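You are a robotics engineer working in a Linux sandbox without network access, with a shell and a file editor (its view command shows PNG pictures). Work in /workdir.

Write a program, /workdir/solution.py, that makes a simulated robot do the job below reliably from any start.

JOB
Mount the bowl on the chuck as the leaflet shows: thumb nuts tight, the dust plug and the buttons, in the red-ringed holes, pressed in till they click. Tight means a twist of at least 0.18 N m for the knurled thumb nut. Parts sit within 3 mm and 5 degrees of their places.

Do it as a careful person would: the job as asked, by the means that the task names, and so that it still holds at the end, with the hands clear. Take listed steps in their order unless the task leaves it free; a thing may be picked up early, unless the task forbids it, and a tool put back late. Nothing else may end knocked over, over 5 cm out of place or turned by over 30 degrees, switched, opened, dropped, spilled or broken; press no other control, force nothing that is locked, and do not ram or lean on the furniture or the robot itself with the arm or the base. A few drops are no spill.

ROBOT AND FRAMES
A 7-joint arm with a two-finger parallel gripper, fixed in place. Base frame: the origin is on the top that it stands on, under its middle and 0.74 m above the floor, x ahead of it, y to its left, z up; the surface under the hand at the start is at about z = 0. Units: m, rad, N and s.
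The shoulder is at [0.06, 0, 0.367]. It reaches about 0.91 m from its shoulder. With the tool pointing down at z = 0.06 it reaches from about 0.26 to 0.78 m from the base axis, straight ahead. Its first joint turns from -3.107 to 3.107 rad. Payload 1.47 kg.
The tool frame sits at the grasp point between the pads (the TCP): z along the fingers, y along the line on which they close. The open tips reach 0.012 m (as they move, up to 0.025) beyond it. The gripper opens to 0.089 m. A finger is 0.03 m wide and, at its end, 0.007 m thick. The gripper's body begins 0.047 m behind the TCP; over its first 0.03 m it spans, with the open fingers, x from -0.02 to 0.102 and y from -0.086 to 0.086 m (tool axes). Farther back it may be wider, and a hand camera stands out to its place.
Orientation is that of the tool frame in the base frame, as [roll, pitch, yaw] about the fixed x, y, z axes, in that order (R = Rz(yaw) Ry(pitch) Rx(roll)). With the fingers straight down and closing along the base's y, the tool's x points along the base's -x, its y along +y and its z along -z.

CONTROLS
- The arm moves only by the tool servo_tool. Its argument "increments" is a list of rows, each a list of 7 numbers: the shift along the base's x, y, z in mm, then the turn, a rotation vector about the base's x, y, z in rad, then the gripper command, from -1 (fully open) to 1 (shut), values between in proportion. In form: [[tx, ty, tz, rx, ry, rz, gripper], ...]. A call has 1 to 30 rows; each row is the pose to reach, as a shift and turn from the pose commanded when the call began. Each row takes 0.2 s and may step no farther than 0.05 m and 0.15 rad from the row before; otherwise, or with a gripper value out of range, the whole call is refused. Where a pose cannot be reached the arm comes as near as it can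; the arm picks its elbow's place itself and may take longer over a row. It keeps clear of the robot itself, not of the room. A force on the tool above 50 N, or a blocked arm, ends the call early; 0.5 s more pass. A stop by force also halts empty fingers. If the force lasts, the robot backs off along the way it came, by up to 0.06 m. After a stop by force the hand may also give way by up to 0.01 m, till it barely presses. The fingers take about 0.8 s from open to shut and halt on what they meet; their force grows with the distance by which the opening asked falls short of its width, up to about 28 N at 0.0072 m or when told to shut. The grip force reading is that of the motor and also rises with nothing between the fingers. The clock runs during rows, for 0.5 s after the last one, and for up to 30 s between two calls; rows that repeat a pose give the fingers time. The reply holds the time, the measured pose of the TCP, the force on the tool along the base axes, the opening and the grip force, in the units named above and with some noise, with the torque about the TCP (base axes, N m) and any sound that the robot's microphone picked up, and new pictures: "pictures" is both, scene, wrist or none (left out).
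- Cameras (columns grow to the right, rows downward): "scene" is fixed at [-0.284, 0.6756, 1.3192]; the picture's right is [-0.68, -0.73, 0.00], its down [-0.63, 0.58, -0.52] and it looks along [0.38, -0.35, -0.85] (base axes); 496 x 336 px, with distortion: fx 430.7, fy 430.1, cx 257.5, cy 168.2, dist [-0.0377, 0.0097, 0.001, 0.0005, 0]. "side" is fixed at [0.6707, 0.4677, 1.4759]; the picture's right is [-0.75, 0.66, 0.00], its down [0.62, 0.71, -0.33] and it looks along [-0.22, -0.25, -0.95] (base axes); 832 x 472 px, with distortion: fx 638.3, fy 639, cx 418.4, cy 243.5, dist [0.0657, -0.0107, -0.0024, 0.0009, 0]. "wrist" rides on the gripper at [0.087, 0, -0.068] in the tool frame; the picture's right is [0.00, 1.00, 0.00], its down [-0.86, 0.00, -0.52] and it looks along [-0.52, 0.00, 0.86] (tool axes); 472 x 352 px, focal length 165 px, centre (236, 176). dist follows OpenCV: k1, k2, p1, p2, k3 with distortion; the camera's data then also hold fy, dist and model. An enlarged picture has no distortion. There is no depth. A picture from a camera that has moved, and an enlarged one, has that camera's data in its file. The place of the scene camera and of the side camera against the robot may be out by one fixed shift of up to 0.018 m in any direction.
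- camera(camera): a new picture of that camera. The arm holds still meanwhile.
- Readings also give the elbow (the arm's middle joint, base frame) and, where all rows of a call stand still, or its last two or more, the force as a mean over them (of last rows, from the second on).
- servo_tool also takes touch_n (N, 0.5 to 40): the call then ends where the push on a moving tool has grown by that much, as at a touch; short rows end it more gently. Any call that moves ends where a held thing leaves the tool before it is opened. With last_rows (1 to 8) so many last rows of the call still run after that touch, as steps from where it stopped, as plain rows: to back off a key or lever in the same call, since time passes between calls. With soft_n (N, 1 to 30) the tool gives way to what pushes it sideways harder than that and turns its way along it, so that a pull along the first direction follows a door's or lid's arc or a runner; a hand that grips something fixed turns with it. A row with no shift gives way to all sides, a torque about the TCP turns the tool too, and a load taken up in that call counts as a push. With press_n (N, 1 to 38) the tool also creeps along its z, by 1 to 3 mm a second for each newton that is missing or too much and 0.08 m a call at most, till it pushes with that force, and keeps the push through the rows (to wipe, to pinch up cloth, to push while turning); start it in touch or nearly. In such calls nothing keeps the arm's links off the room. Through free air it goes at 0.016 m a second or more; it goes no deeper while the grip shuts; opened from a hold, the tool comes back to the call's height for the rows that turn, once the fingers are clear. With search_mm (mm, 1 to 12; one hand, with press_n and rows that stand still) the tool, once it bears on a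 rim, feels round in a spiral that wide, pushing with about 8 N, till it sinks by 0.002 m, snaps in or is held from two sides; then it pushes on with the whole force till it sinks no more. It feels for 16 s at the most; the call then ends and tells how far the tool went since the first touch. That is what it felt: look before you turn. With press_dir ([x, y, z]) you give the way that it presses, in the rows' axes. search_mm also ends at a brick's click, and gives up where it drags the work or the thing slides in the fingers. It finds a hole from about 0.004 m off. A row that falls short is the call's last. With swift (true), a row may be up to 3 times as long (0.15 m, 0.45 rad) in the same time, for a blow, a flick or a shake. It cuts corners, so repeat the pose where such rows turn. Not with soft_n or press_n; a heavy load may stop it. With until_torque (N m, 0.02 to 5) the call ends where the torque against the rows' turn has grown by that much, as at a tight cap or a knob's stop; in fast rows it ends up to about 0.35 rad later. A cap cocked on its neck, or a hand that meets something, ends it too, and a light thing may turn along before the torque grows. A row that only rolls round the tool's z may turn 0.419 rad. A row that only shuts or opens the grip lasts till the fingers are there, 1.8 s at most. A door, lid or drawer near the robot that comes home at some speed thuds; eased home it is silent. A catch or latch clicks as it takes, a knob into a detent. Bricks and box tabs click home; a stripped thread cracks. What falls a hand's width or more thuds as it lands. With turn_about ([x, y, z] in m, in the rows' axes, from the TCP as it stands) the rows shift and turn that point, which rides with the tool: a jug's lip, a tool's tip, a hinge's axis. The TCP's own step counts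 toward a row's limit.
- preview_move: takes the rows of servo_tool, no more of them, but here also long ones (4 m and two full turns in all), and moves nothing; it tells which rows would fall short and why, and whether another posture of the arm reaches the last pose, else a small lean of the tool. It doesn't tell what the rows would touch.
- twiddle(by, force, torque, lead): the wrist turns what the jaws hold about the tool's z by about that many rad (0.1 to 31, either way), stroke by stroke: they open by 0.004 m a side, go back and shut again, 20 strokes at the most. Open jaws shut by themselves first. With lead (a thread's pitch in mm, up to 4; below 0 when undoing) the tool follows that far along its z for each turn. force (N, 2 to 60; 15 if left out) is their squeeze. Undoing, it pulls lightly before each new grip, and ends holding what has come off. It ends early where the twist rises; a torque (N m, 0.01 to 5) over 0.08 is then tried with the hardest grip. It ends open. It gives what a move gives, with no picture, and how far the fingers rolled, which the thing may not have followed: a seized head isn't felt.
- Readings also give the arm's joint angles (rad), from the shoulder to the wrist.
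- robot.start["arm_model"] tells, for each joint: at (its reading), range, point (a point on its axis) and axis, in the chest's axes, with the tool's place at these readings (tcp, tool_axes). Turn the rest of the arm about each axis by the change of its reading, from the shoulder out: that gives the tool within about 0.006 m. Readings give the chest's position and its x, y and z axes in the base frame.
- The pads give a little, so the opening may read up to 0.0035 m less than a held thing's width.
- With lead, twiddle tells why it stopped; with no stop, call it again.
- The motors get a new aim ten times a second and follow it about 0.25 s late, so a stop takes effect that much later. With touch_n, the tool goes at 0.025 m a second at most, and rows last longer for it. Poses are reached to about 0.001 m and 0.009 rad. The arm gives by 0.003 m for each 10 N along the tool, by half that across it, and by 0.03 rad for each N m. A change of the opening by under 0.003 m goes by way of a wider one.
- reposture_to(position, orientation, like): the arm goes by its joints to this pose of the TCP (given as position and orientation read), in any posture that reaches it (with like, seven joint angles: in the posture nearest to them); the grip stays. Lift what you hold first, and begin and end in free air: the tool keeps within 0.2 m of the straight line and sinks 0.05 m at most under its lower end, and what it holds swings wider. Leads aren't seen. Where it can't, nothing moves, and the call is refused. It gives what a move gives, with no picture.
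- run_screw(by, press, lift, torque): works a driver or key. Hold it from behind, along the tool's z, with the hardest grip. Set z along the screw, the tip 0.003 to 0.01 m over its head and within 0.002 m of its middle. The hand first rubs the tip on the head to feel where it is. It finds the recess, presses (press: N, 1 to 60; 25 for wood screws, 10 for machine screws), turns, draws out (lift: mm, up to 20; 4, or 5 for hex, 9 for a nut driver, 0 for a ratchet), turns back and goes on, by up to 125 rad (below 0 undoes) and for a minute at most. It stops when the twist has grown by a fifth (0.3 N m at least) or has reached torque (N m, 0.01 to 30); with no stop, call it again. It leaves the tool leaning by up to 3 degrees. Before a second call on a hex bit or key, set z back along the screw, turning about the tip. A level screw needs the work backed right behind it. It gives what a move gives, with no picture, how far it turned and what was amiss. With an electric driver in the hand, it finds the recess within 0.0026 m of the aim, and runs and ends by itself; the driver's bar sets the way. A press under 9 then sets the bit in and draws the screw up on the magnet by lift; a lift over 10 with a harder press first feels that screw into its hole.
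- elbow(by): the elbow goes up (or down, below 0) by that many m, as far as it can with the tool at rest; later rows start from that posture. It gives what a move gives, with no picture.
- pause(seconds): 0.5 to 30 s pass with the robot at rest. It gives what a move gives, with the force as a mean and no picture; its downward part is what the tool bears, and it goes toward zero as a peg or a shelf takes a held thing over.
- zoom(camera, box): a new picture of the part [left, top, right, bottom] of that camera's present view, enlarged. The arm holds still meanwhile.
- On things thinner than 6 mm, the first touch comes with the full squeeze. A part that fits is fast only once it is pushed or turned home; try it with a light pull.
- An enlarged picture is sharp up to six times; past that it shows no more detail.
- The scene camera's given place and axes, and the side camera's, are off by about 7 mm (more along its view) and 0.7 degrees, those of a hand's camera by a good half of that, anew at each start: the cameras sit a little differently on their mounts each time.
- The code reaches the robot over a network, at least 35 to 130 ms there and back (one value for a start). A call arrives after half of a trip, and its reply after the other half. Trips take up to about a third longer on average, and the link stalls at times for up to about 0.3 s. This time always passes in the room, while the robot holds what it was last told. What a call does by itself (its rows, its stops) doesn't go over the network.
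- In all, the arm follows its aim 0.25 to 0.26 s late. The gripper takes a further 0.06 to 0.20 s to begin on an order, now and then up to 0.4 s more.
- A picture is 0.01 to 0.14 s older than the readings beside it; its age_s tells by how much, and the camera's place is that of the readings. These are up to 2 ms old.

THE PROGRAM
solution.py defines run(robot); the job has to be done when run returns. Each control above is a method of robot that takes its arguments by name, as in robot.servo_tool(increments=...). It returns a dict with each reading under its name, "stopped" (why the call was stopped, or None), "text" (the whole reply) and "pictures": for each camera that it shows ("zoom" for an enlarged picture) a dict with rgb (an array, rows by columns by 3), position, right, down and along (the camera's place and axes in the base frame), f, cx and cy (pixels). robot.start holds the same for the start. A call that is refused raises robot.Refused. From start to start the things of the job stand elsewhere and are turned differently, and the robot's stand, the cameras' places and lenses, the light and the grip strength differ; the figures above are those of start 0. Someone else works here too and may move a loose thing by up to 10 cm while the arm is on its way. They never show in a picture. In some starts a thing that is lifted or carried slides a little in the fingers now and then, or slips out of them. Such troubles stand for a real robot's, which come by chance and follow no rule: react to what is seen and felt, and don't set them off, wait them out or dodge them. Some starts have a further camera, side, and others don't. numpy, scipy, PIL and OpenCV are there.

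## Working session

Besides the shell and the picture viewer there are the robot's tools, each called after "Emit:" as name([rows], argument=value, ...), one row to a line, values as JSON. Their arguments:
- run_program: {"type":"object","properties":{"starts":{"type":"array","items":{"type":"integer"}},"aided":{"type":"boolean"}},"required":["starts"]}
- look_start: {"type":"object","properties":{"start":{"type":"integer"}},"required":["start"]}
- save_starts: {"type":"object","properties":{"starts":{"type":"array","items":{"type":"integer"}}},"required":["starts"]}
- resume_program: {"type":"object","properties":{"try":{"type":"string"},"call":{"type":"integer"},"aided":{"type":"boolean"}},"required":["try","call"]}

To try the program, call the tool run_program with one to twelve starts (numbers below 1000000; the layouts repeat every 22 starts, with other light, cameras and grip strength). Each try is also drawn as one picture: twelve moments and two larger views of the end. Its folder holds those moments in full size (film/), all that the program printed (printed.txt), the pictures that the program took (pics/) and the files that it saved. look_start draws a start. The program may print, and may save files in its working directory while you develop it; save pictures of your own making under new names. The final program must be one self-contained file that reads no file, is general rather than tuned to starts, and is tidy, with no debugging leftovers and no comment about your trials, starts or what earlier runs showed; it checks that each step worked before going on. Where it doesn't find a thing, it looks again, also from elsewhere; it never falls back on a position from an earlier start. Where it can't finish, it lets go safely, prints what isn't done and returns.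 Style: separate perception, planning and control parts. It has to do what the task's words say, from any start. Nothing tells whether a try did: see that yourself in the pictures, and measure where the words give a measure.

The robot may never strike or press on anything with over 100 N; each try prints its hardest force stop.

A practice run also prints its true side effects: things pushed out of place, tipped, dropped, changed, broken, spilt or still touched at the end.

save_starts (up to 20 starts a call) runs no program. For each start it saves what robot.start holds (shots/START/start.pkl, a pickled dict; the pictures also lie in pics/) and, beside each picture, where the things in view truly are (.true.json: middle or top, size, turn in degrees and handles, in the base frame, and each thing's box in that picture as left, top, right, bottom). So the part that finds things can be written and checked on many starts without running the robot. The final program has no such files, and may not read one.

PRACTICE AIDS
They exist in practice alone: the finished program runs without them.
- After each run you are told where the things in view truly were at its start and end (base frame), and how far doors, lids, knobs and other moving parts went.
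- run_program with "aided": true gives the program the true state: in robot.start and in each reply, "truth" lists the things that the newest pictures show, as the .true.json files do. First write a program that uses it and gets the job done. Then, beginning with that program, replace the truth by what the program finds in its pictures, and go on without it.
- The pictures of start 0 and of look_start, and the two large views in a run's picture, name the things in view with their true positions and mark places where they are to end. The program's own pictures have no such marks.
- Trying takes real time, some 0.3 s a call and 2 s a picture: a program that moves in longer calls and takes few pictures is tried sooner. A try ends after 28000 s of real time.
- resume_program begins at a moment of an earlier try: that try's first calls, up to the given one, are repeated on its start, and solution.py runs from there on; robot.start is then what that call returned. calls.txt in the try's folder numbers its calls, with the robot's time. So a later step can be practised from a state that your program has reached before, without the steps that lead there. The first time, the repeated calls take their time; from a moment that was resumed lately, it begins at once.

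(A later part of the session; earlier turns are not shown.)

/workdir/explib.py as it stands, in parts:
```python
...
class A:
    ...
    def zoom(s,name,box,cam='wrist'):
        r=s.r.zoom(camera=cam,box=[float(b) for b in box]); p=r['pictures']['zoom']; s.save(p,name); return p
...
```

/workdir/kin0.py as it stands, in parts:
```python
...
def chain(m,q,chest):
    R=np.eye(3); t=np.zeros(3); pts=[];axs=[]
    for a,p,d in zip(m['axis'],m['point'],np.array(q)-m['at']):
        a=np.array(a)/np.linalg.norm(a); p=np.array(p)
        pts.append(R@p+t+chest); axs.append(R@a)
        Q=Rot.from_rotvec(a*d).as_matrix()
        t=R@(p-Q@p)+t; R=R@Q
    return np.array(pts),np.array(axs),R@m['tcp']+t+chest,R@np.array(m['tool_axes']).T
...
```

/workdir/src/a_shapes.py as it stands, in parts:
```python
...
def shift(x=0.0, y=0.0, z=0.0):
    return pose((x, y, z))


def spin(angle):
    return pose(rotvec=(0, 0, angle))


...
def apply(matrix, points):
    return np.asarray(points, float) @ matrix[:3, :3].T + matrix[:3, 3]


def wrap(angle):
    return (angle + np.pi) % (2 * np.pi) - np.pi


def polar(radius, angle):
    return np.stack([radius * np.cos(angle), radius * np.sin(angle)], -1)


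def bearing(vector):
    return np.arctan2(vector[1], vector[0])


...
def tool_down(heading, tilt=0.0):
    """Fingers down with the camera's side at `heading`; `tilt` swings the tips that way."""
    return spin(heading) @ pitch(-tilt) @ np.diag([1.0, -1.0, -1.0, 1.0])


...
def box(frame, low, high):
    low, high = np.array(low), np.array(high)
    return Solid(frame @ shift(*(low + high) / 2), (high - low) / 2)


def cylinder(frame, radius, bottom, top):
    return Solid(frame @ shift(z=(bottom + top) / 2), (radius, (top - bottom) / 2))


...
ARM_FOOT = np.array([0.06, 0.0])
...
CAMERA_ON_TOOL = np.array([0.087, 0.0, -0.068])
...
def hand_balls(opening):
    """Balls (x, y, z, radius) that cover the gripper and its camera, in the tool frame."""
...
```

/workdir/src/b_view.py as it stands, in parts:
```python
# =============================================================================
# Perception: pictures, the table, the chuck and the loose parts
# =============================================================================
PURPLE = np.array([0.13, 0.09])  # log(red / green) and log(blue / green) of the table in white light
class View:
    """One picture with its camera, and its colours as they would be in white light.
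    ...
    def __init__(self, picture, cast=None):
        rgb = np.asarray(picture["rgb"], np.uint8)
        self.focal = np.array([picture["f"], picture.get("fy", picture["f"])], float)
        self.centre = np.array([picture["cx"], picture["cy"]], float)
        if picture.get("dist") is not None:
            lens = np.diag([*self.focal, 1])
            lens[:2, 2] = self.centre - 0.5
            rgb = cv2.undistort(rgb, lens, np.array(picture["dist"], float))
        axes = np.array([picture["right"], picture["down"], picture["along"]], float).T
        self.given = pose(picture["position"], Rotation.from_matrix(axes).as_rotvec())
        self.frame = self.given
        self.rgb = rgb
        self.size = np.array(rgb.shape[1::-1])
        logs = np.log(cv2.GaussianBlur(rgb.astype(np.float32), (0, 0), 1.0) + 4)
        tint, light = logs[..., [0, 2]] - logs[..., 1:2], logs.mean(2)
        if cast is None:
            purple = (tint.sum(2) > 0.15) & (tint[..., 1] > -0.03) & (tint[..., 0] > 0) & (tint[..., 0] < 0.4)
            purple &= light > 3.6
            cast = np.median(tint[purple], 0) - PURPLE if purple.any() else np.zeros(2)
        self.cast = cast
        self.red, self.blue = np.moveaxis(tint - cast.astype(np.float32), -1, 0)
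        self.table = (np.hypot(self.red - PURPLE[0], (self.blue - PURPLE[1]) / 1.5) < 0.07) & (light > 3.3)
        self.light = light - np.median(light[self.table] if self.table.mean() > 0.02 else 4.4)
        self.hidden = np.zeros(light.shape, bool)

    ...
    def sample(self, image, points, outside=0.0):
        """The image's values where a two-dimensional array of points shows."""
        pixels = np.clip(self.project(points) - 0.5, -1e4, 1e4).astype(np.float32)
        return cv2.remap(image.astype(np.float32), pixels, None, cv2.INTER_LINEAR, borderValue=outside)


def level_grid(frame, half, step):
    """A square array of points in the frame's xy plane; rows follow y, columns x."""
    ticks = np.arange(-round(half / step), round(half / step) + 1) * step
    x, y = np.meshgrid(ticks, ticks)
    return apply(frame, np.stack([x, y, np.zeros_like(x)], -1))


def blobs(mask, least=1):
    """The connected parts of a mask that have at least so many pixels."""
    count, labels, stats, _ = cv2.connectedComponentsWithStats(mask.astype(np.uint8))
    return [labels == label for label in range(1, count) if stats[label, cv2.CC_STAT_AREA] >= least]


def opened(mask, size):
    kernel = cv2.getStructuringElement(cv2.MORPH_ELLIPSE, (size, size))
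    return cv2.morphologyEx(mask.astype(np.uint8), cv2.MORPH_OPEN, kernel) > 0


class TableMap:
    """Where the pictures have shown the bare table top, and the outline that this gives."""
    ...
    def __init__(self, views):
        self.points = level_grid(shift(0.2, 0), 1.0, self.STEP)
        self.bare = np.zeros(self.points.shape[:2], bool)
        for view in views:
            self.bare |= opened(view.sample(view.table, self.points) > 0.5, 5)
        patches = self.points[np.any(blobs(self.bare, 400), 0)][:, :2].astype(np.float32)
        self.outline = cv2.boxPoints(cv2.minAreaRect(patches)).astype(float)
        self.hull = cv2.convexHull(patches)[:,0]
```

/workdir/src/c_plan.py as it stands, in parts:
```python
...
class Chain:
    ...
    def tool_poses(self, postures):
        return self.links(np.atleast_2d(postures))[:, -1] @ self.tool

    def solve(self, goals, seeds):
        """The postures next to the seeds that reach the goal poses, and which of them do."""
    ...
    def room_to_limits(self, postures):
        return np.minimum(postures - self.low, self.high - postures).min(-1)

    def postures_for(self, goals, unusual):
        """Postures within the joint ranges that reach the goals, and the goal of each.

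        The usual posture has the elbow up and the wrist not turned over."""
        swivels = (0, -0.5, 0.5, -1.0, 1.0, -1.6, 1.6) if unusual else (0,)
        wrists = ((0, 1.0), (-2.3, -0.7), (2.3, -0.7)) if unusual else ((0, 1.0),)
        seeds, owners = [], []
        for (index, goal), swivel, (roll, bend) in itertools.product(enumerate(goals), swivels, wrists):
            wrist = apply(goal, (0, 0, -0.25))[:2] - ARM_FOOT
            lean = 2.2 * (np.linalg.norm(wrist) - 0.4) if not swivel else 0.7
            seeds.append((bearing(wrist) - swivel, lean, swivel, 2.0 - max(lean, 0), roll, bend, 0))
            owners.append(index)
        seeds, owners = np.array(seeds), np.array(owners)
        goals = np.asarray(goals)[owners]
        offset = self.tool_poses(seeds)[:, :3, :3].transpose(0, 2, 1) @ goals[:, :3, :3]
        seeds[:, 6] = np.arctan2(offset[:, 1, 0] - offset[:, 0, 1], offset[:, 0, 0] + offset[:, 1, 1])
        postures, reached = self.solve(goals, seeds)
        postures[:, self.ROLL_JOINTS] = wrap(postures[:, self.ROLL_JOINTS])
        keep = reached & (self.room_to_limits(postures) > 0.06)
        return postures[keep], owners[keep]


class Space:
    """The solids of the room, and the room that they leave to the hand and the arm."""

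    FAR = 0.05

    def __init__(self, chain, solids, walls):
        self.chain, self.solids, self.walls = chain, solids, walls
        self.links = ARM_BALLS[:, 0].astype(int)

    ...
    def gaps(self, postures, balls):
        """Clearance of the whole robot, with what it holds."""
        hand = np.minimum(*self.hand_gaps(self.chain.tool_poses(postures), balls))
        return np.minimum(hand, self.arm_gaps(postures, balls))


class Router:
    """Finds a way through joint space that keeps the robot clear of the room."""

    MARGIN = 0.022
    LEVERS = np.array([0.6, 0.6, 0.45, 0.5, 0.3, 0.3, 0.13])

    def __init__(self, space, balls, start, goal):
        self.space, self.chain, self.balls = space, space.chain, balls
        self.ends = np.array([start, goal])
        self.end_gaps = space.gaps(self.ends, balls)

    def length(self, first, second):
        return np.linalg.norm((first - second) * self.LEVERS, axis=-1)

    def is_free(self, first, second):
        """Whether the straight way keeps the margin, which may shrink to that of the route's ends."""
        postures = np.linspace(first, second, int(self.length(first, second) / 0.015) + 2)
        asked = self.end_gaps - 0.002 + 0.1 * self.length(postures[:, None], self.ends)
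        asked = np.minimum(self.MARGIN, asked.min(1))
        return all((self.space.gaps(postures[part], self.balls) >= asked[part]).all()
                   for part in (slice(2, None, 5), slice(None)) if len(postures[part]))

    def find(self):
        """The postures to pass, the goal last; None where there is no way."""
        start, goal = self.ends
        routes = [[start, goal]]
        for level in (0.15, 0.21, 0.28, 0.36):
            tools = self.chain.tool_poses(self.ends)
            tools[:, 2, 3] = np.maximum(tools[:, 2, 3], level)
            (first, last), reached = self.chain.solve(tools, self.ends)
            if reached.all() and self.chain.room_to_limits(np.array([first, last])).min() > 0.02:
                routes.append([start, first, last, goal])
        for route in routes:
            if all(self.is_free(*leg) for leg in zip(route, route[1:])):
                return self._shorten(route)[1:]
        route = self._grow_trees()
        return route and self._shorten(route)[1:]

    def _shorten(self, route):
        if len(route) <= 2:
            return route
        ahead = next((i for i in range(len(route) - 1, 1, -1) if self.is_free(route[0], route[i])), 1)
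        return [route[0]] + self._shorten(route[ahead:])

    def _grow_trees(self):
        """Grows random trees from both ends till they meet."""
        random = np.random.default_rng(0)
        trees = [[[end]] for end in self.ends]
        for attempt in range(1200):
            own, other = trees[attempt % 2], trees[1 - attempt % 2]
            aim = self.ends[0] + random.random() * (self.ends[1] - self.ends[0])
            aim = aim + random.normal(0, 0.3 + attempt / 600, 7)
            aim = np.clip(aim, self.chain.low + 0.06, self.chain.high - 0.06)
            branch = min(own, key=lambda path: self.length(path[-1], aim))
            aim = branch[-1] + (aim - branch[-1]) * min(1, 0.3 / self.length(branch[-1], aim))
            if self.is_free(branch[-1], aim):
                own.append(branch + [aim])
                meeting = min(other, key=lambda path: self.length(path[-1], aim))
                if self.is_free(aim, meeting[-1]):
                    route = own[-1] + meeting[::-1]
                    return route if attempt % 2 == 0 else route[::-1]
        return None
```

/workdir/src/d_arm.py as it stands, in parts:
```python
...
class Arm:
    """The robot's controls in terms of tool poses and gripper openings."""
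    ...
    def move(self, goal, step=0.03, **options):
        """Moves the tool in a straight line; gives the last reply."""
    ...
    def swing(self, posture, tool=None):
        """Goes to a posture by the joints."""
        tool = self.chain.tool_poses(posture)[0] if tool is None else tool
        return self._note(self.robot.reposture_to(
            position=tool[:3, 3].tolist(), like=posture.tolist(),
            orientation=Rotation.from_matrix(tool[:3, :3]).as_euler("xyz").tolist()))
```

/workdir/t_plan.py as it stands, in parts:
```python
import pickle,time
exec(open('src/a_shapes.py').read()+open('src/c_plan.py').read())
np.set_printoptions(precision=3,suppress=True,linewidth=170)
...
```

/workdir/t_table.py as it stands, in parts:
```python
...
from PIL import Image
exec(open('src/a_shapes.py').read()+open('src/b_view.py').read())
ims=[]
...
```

View /workdir/tmp/m.png

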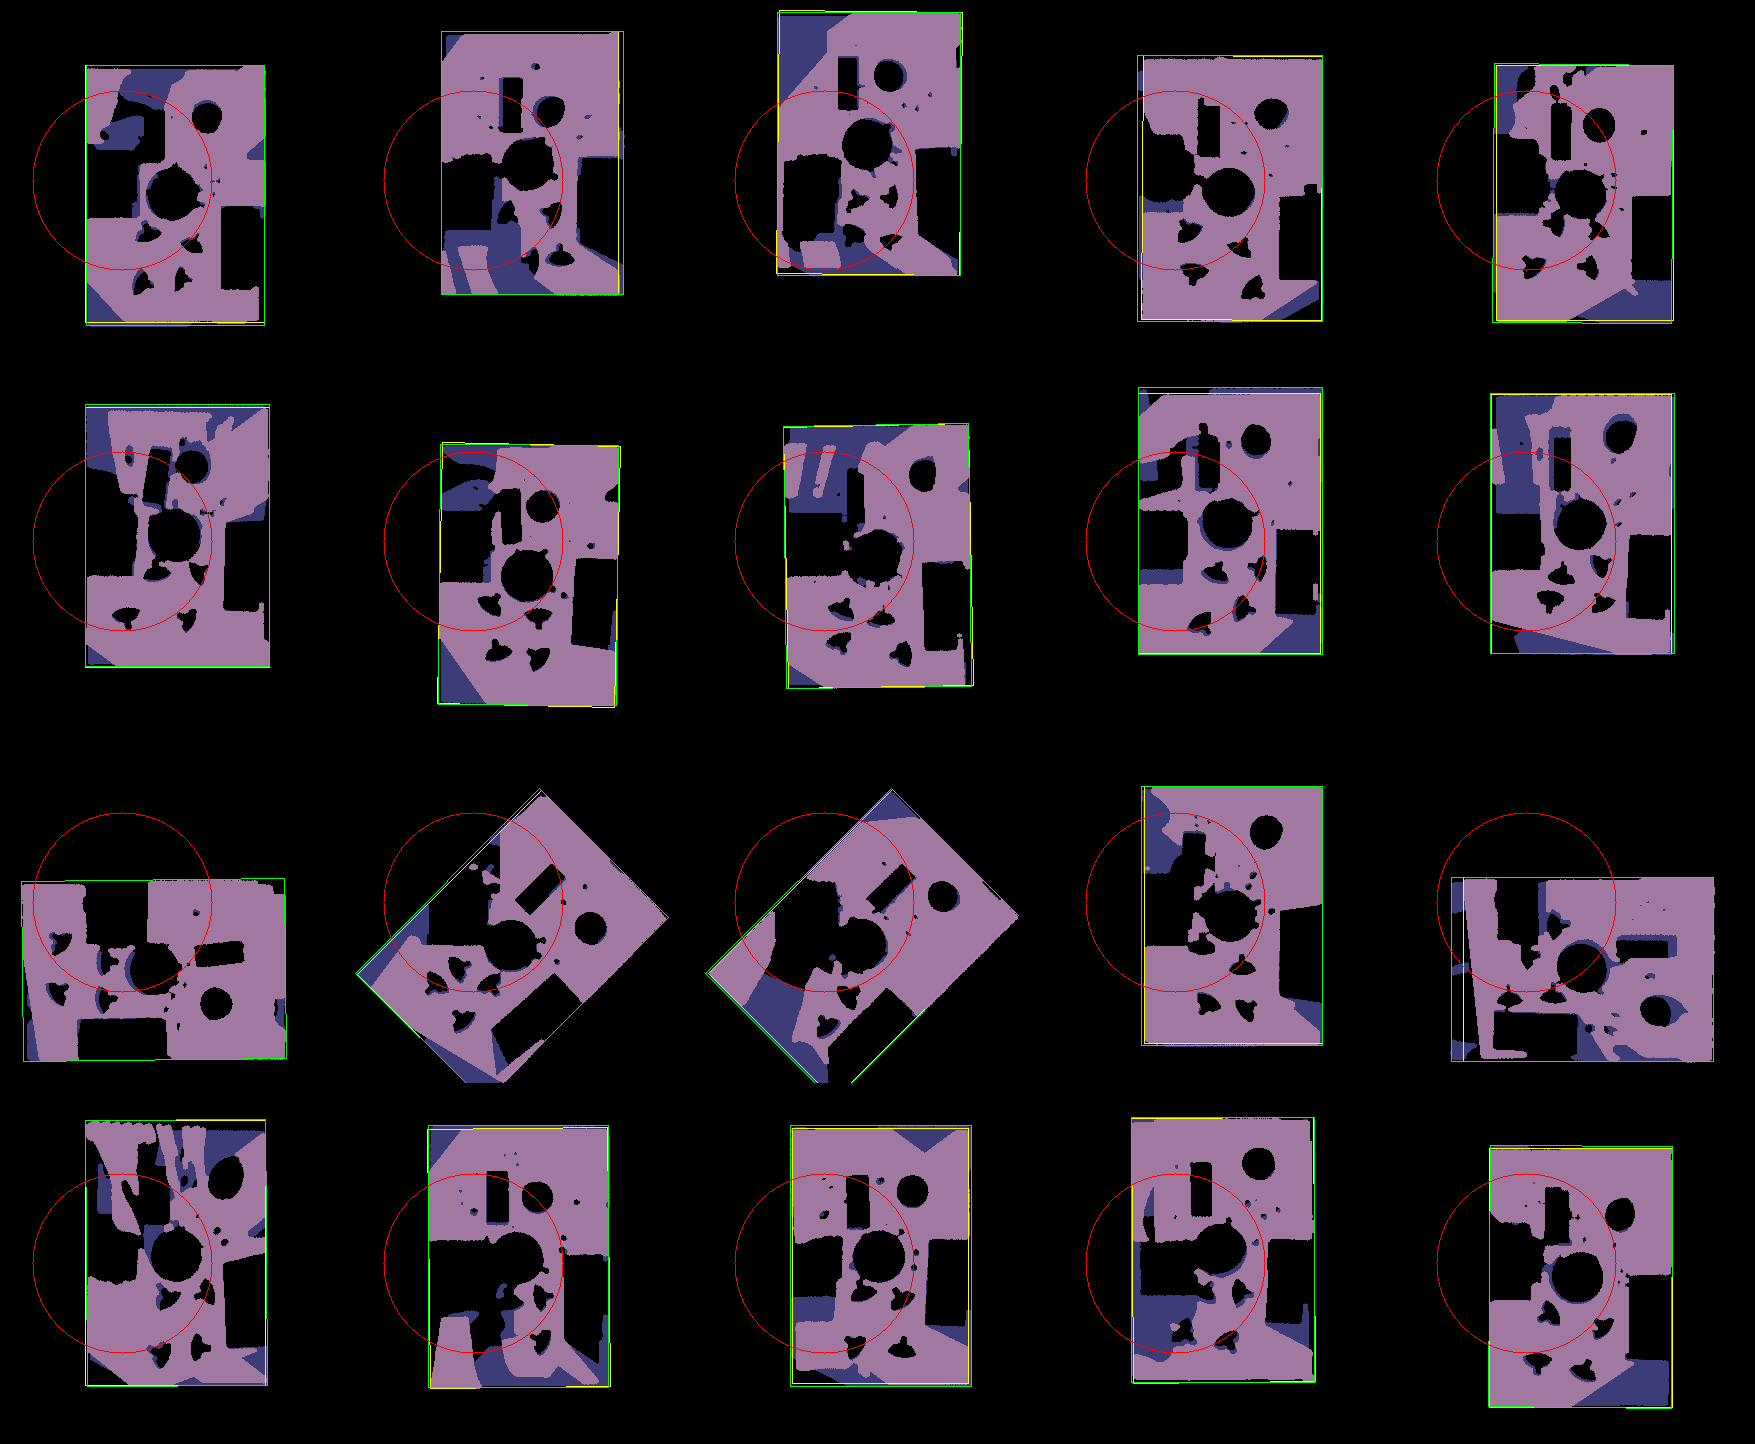

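```bash
cd /workdir && python - <<'EOF'
s=open('src/c_plan.py').read()
i=s.index("    def postures_for("); j=s.index("class Space:")
s=s[:i]+'''    def postures_for(self, goals, unusual):
        """Postures within the joint ranges that reach the goals, and the goal of each.

        The usual posture has the elbow over the line to the hand and the wrist not turned over."""
        each = 48 if unusual else 1
        owners = np.repeat(np.arange(len(goals)), each)
        goals = np.asarray(goals)[owners]
        wrist = (goals[:, :2, 3] - 0.25 * goals[:, :2, 2] - ARM_FOOT).T
        lean = 2.2 * (np.linalg.norm(wrist, axis=0) - 0.4)
        seeds = np.zeros((len(goals), 7))
        seeds[:, 0], seeds[:, 1], seeds[:, 3], seeds[:, 5] = bearing(wrist), lean, 2 - np.maximum(lean, 0), 1
        if unusual:
            seeds += np.random.default_rng(0).uniform(-1, 1, seeds.shape) * (1.6, 1.0, 1.5, 0.5, 3.1, 0, 0)
            seeds[:, 5] = np.cos(seeds[:, 4])
        offset = self.tool_poses(seeds)[:, :3, :3].transpose(0, 2, 1) @ goals[:, :3, :3]
        seeds[:, 6] = np.arctan2(offset[:, 1, 0] - offset[:, 0, 1], offset[:, 0, 0] + offset[:, 1, 1])
        postures, reached = self.solve(goals, seeds)
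        postures[:, self.ROLL_JOINTS] = wrap(postures[:, self.ROLL_JOINTS])
        keep = reached & (self.room_to_limits(postures) > 0.06) & (np.abs(postures[:, 2]) < 2)
        return postures[keep], owners[keep]


'''+s[j:]
i=s.index("class Router:")
s=s[:i]+'''class Router:
    """Finds a way through joint space that keeps the robot clear and the hand low."""

    MARGIN = 0.022
    CEILING = 0.5
    LEVERS = np.array([0.6, 0.6, 0.45, 0.5, 0.3, 0.3, 0.13])

    def __init__(self, space, balls, start, goal):
        self.space, self.chain, self.balls = space, space.chain, balls
        self.ends = np.array([start, goal])
        self.end_gaps = space.gaps(self.ends, balls)

    @classmethod
    def length(cls, first, second):
        return np.linalg.norm((first - second) * cls.LEVERS, axis=-1)

    def is_free(self, first, second):
        """Whether the straight way keeps the margin, which may shrink to that of the route's ends."""
        postures = np.linspace(first, second, int(self.length(first, second) / 0.015) + 2)
        if self.chain.tool_poses(postures)[1:-1, 2, 3].max(initial=0) > self.CEILING:
            return False
        asked = self.end_gaps - 0.002 + 0.1 * self.length(postures[:, None], self.ends)
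        asked = np.minimum(self.MARGIN, asked.min(1))
        return all((self.space.gaps(postures[part], self.balls) >= asked[part]).all()
                   for part in (slice(None, None, -5), slice(None)))

    def find(self):
        """The postures to pass, the goal last; None where there is no way."""
        start, goal = self.ends
        if self.is_free(start, goal):
            return self._split([start, goal])
        drawn_in = [np.array([end[0], -0.45, 0, 2.5, 0, np.pi - 2.05, end[6]]) for end in self.ends]
        for middle, level in itertools.product(([], drawn_in), (0.16, 0.22, 0.3, 0.37)):
            tools = self.chain.tool_poses(self.ends)
            tools[:, 2, 3] = np.maximum(tools[:, 2, 3], level)
            raised, reached = self.chain.solve(tools, self.ends)
            usable = reached & (self.chain.room_to_limits(raised) > 0.02)
            first, last = np.where(usable[:, None], raised, self.ends)
            route = [start, first, *middle, last, goal]
            if all(self.is_free(*leg) for leg in zip(route, route[1:])):
                return self._split(self._shorten(route))
        route = self._grow_trees()
        return route and self._split(self._shorten(route))

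    def _shorten(self, route):
        if len(route) <= 2:
            return route
        ahead = next((i for i in range(len(route) - 1, 1, -1) if self.is_free(route[0], route[i])), 1)
        return [route[0]] + self._shorten(route[ahead:])

    def _split(self, route):
        """The route after its start, in legs on which the tool keeps near the straight line."""
        stops = []
        for first, second in zip(route, route[1:]):
            way = self.chain.tool_poses(np.linspace(first, second, 9))[:, :3, 3]
            stray = np.linalg.norm(way - np.linspace(way[0], way[-1], 9), axis=1).max()
            if stray > 0.12 or way[:, 2].min() < min(way[0, 2], way[-1, 2]) - 0.03:
                stops += self._split([first, (first + second) / 2, second])
            else:
                stops.append(second)
        return stops

    def _grow_trees(self):
        """Grows random trees from both ends till they meet."""
        random = np.random.default_rng(0)
        trees = [[[end]] for end in self.ends]
        for attempt in range(700):
            own, other = trees[attempt % 2], trees[1 - attempt % 2]
            aim = self.ends[0] + random.random() * (self.ends[1] - self.ends[0])
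            aim = aim + random.normal(0, 0.3 + attempt / 700, 7)
            aim = np.clip(aim, self.chain.low + 0.06, self.chain.high - 0.06)
            branch = min(own, key=lambda path: self.length(path[-1], aim))
            aim = branch[-1] + (aim - branch[-1]) * min(1, 0.25 / self.length(branch[-1], aim))
            if self.is_free(branch[-1], aim):
                own.append(branch + [aim])
                meeting = min(other, key=lambda path: self.length(path[-1], aim))
                if self.is_free(aim, meeting[-1]):
                    route = own[-1] + meeting[::-1]
                    return route if attempt % 2 == 0 else route[::-1]
        return None
'''
open('src/c_plan.py','w').write(s)
s=open('src/b_view.py').read()
s=s.replace('''            purple = (tint.sum(2) > 0.15) & (tint[..., 1] > -0.03) & (tint[..., 0] > 0) & (tint[..., 0] < 0.4)
            purple &= light > 3.6
''','''            purple = (tint.sum(2) > 0.14) & (np.abs(tint - PURPLE).max(2) < 0.2) & (light > 3.6)
''')
s=s.replace('''        self.hull = cv2.convexHull(patches)[:,0]
''','''
    def edges(self):
        """The outline's sides as (outward normal, offset)."""
        sides = []
        for first, second in zip(self.outline, np.roll(self.outline, 1, 0)):
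            normal = (first + second) / 2 - self.outline.mean(0)
            normal /= np.linalg.norm(normal)
            sides.append((normal, normal @ first))
        return sides

    def walls(self):
        """The sides that must not be crossed: all but the one at which the robot stands."""
        return sorted(self.edges(), key=lambda side: side[1] - side[0] @ ARM_FOOT)[1:]

    def inside(self, points):
        """How far within the outline the points lie."""
        return np.min([offset - np.asarray(points)[..., :2] @ normal for normal, offset in self.edges()], 0)
''')
open('src/b_view.py','w').write(s)
EOF
cat > exp3.py <<'EOF'
import pickle
np.set_printoptions(precision=4,suppress=True,linewidth=170)
def run(robot):
    a=Arm(robot); ch=a.chain; B=hand_balls(0.089); D={'start':{k:v for k,v in robot.start.items() if k!='truth'},'shots':[]}
    truth={}
    def note_truth(r):
        for t in r.get('truth',{}).get('things',[]) if isinstance(r.get('truth'),dict) else r.get('truth',[]): truth[(t['name'],*np.round(t['centre'],2))]=t
    note_truth(robot.start)
    V=[View(p) for p in robot.start['pictures'].values()]; cast=View(robot.start['pictures']['wrist']).cast
    tm=TableMap(V); sp=Space(ch,[cylinder(shift(),1.5,0,.27)],tm.walls())
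    a.move(shift(z=max(0,.35-a.tool[2,3]))@a.tool)
    def goto(G,unusual=False,need=.015):
        Q,o=ch.postures_for(G,unusual)
        if not len(Q): return False
        g=sp.gaps(Q,B); cost=Router.length(Q,a.posture)-30*np.minimum(g,.03)-2*np.minimum(ch.room_to_limits(Q),.3); k=np.argmin(cost)
        if g[k]<need: return False
        r=Router(sp,B,a.posture,Q[k]).find()
        if r is None: print('no route'); return False
        for q in r:
            rep=a.swing(q)
            if np.abs(a.posture-q).max()>.1 or rep['stopped']: print('dq',q,a.posture,rep['stopped'])
        return True
    def shot(tag,box):
        r=robot.zoom(camera='wrist',box=[float(b) for b in box]); note_truth(r); p=r['pictures']['zoom']
        D['shots'].append((tag,p,a.tool.copy(),a.opening,a.posture.copy())); return View(p,cast)
    def shot_at(tag,X,zoom):
        d=apply(np.linalg.inv(a.tool),X)-CAMERA_ON_TOOL; z=d@[-.516,0,.857]
        u=236+164.7*d[1]/z; v=176+164.7*(d@[-.857,0,-.516])/z; w,h=236/zoom,176/zoom
        u=np.clip(u,w,472-w); v=np.clip(v,h,352-h); return shot(tag,[u-w,v-h,u+w,v+h])
    S=[]
    for az in np.radians(np.arange(-125,150,25)):
        p=ARM_FOOT+polar(.36,az)
        if tm.inside(p)>-.03 and goto([shift(*p,.34)@tool_down(az-np.pi/2,.15)]):
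            S+=[shot('survey',b) for b in([0,0,280,209],[192,0,472,209])]
    P=level_grid(shift(.2,0,.016),1.0,.005)
    wood=np.sum([v.sample((v.blue<-.35)&(v.red>.15),P) for v in S],0)/np.maximum(1,np.sum([v.sample(~v.hidden,P) for v in S],0))*(tm.inside(P)>0)
    r=np.hypot(*level_grid(shift(),.16,.005)[...,:2].T); k1=(r>.07)&(r<.12); k2=(r>.13)&(r<.15)
    sc=cv2.filter2D(wood,-1,k1/k1.sum()-k2/k2.sum()); C=P[np.unravel_index(sc.argmax(),sc.shape)]
    print('views',len(S),'chuck',C,sc.max())
    bowl=[t for t in truth.values() if 'cherry' in t['name']]
    lf=cv2.erode((~TableMap(V+S).bare&(tm.inside(P)>0)&(np.hypot(P[...,0]-.06,P[...,1])>.45)).astype(np.uint8),np.ones((3,3)))
    lf=max(blobs(opened(lf,21)),key=np.sum); (cx,cy),(w,h),ang=cv2.minAreaRect(P[lf][:,:2].astype(np.float32))
    print('leaflet',cx,cy,w,h,ang)
    sp.solids=[cylinder(shift(*C[:2]),.125,0,.11),box(shift(cx,cy)@spin(np.radians(ang)),(-w/2-.005,-h/2-.005,0),(w/2+.005,h/2+.005,.27)),cylinder(shift(),1.5,0,.04)]+[cylinder(shift(*t['centre'][:2]),.08,0,.07) for t in bowl]
    az=bearing(C[:2]-ARM_FOOT)
    def aim(X,heading,tilt,dist,row):
        T=tool_down(heading,tilt); d=np.array([-np.sin(row),0,np.cos(row)]); return shift(*X)@T@shift(*-(CAMERA_ON_TOOL+dist*d))
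    for h,t,d in [(-2.2,.0,.3),(-1.1,.35,.27),(0,0,.28),(1.1,-.2,.3),(2.2,.2,.3),(2.8,0,.25)]:
        if goto([aim(C,az+h,t,d,.15)]): shot_at('chuck',C,1.7)
        else: print('no chuck view',h)
    names={}
    for t in sorted(truth.values(),key=lambda t:-t['tilt']):
        if t['name']=='peg board': continue
        n=names.get(t['name'],0)
        if t['tilt']==0 and n>=(2 if t['name'] in('rubber button','knurled thumb nut','bowl jaw') else 1): continue
        if t['tilt']==0: names[t['name']]=n+1
        X=np.array(t['centre']); big=t['size'][0]>.1; az=bearing(X[:2]-ARM_FOOT)
        for row,dist in((0.05,.2 if not big else .24),(.52,.18 if not big else .24)):
            for tilt in(0,.3,.6):
                if goto([aim(X,az+h,tilt,dist,row) for h in np.arange(-2.5,2.6,.5)]): shot_at(('part',t),X,2.2 if big else 4); break
    D['truth']=list(truth.values()); print(len(D['shots']),'shots',len(truth),'things')
    pickle.dump(D,open('data.pkl','wb'))
EOF
cat src/a_shapes.py src/b_view.py src/c_plan.py src/d_arm.py exp3.py > solution.py
```

```text
(no output)
```

Emit:
run_program(starts=[5], aided=true)

```text
start 5: the program ran to its end; ended at 91 s after 88 calls; force stops 0; side effects: none; picture: runs/016_start5/film.png
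truly, at the start (base frame, m): bowl jaw middle [0.241, 0.138, 0.005], turned -11.0 degrees; bowl jaw middle [0.096, 0.382, 0.005], turned 169.0 degrees; bowl jaw middle [0.453, 0.144, 0.005], turned 58.0 degrees; bowl jaw middle [0.382, 0.377, 0.005], turned -66.0 degrees; upturned cherry bowl middle [0.42, -0.37, 0.035], turned -90.0 degrees; red dust plug middle [0.107, -0.404, 0.02], turned -78.0 degrees; knurled thumb nut middle [0.507, -0.137, 0.009], turned -44.0 degrees; rubber button middle [0.486, -0.206, 0.015], turned 3.0 degrees; rubber button middle [0.229, -0.529, 0.015], turned -92.0 degrees; knurled thumb nut middle [0.371, -0.489, 0.009], turned -119.0 degrees; rubber button middle [0.5, -0.078, 0.015], turned -50.0 degrees; rubber button middle [0.436, -0.191, 0.015], turned -9.0 degrees; knurled thumb nut middle [0.454, -0.145, 0.009], turned -116.0 degrees; rubber button middle [0.312, -0.306, 0.009], turned -79.0 degrees; rubber button middle [0.277, -0.162, 0.009], turned -7.0 degrees; knurled thumb nut middle [0.554, -0.192, 0.009], turned -63.0 degrees
truly, at the end (base frame, m): bowl jaw middle [0.241, 0.138, 0.005], turned -11.0 degrees; bowl jaw middle [0.096, 0.382, 0.005], turned 169.0 degrees; bowl jaw middle [0.453, 0.144, 0.005], turned 58.0 degrees; bowl jaw middle [0.382, 0.377, 0.005], turned -66.0 degrees; upturned cherry bowl middle [0.42, -0.37, 0.035], turned -90.0 degrees; red dust plug middle [0.107, -0.404, 0.02], turned -78.0 degrees; knurled thumb nut middle [0.507, -0.137, 0.009], turned -44.0 degrees; rubber button middle [0.486, -0.206, 0.015], turned 3.0 degrees; rubber button middle [0.229, -0.529, 0.015], turned -92.0 degrees; knurled thumb nut middle [0.371, -0.489, 0.009], turned -119.0 degrees; rubber button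 middle [0.5, -0.078, 0.015], turned -50.0 degrees; rubber button middle [0.436, -0.191, 0.015], turned -9.0 degrees; knurled thumb nut middle [0.454, -0.145, 0.009], turned -116.0 degrees; rubber button middle [0.312, -0.306, 0.009], turned -79.0 degrees; rubber button middle [0.277, -0.162, 0.009], turned -7.0 degrees; knurled thumb nut middle [0.554, -0.192, 0.009], turned -63.0 degrees
views 20 chuck [ 0.325 -0.025  0.016] 0.86830497
leaflet 0.6825000047683716 0.1300000101327896 0.42000001668930054 0.21500003337860107 90.0
46 shots 16 things
```

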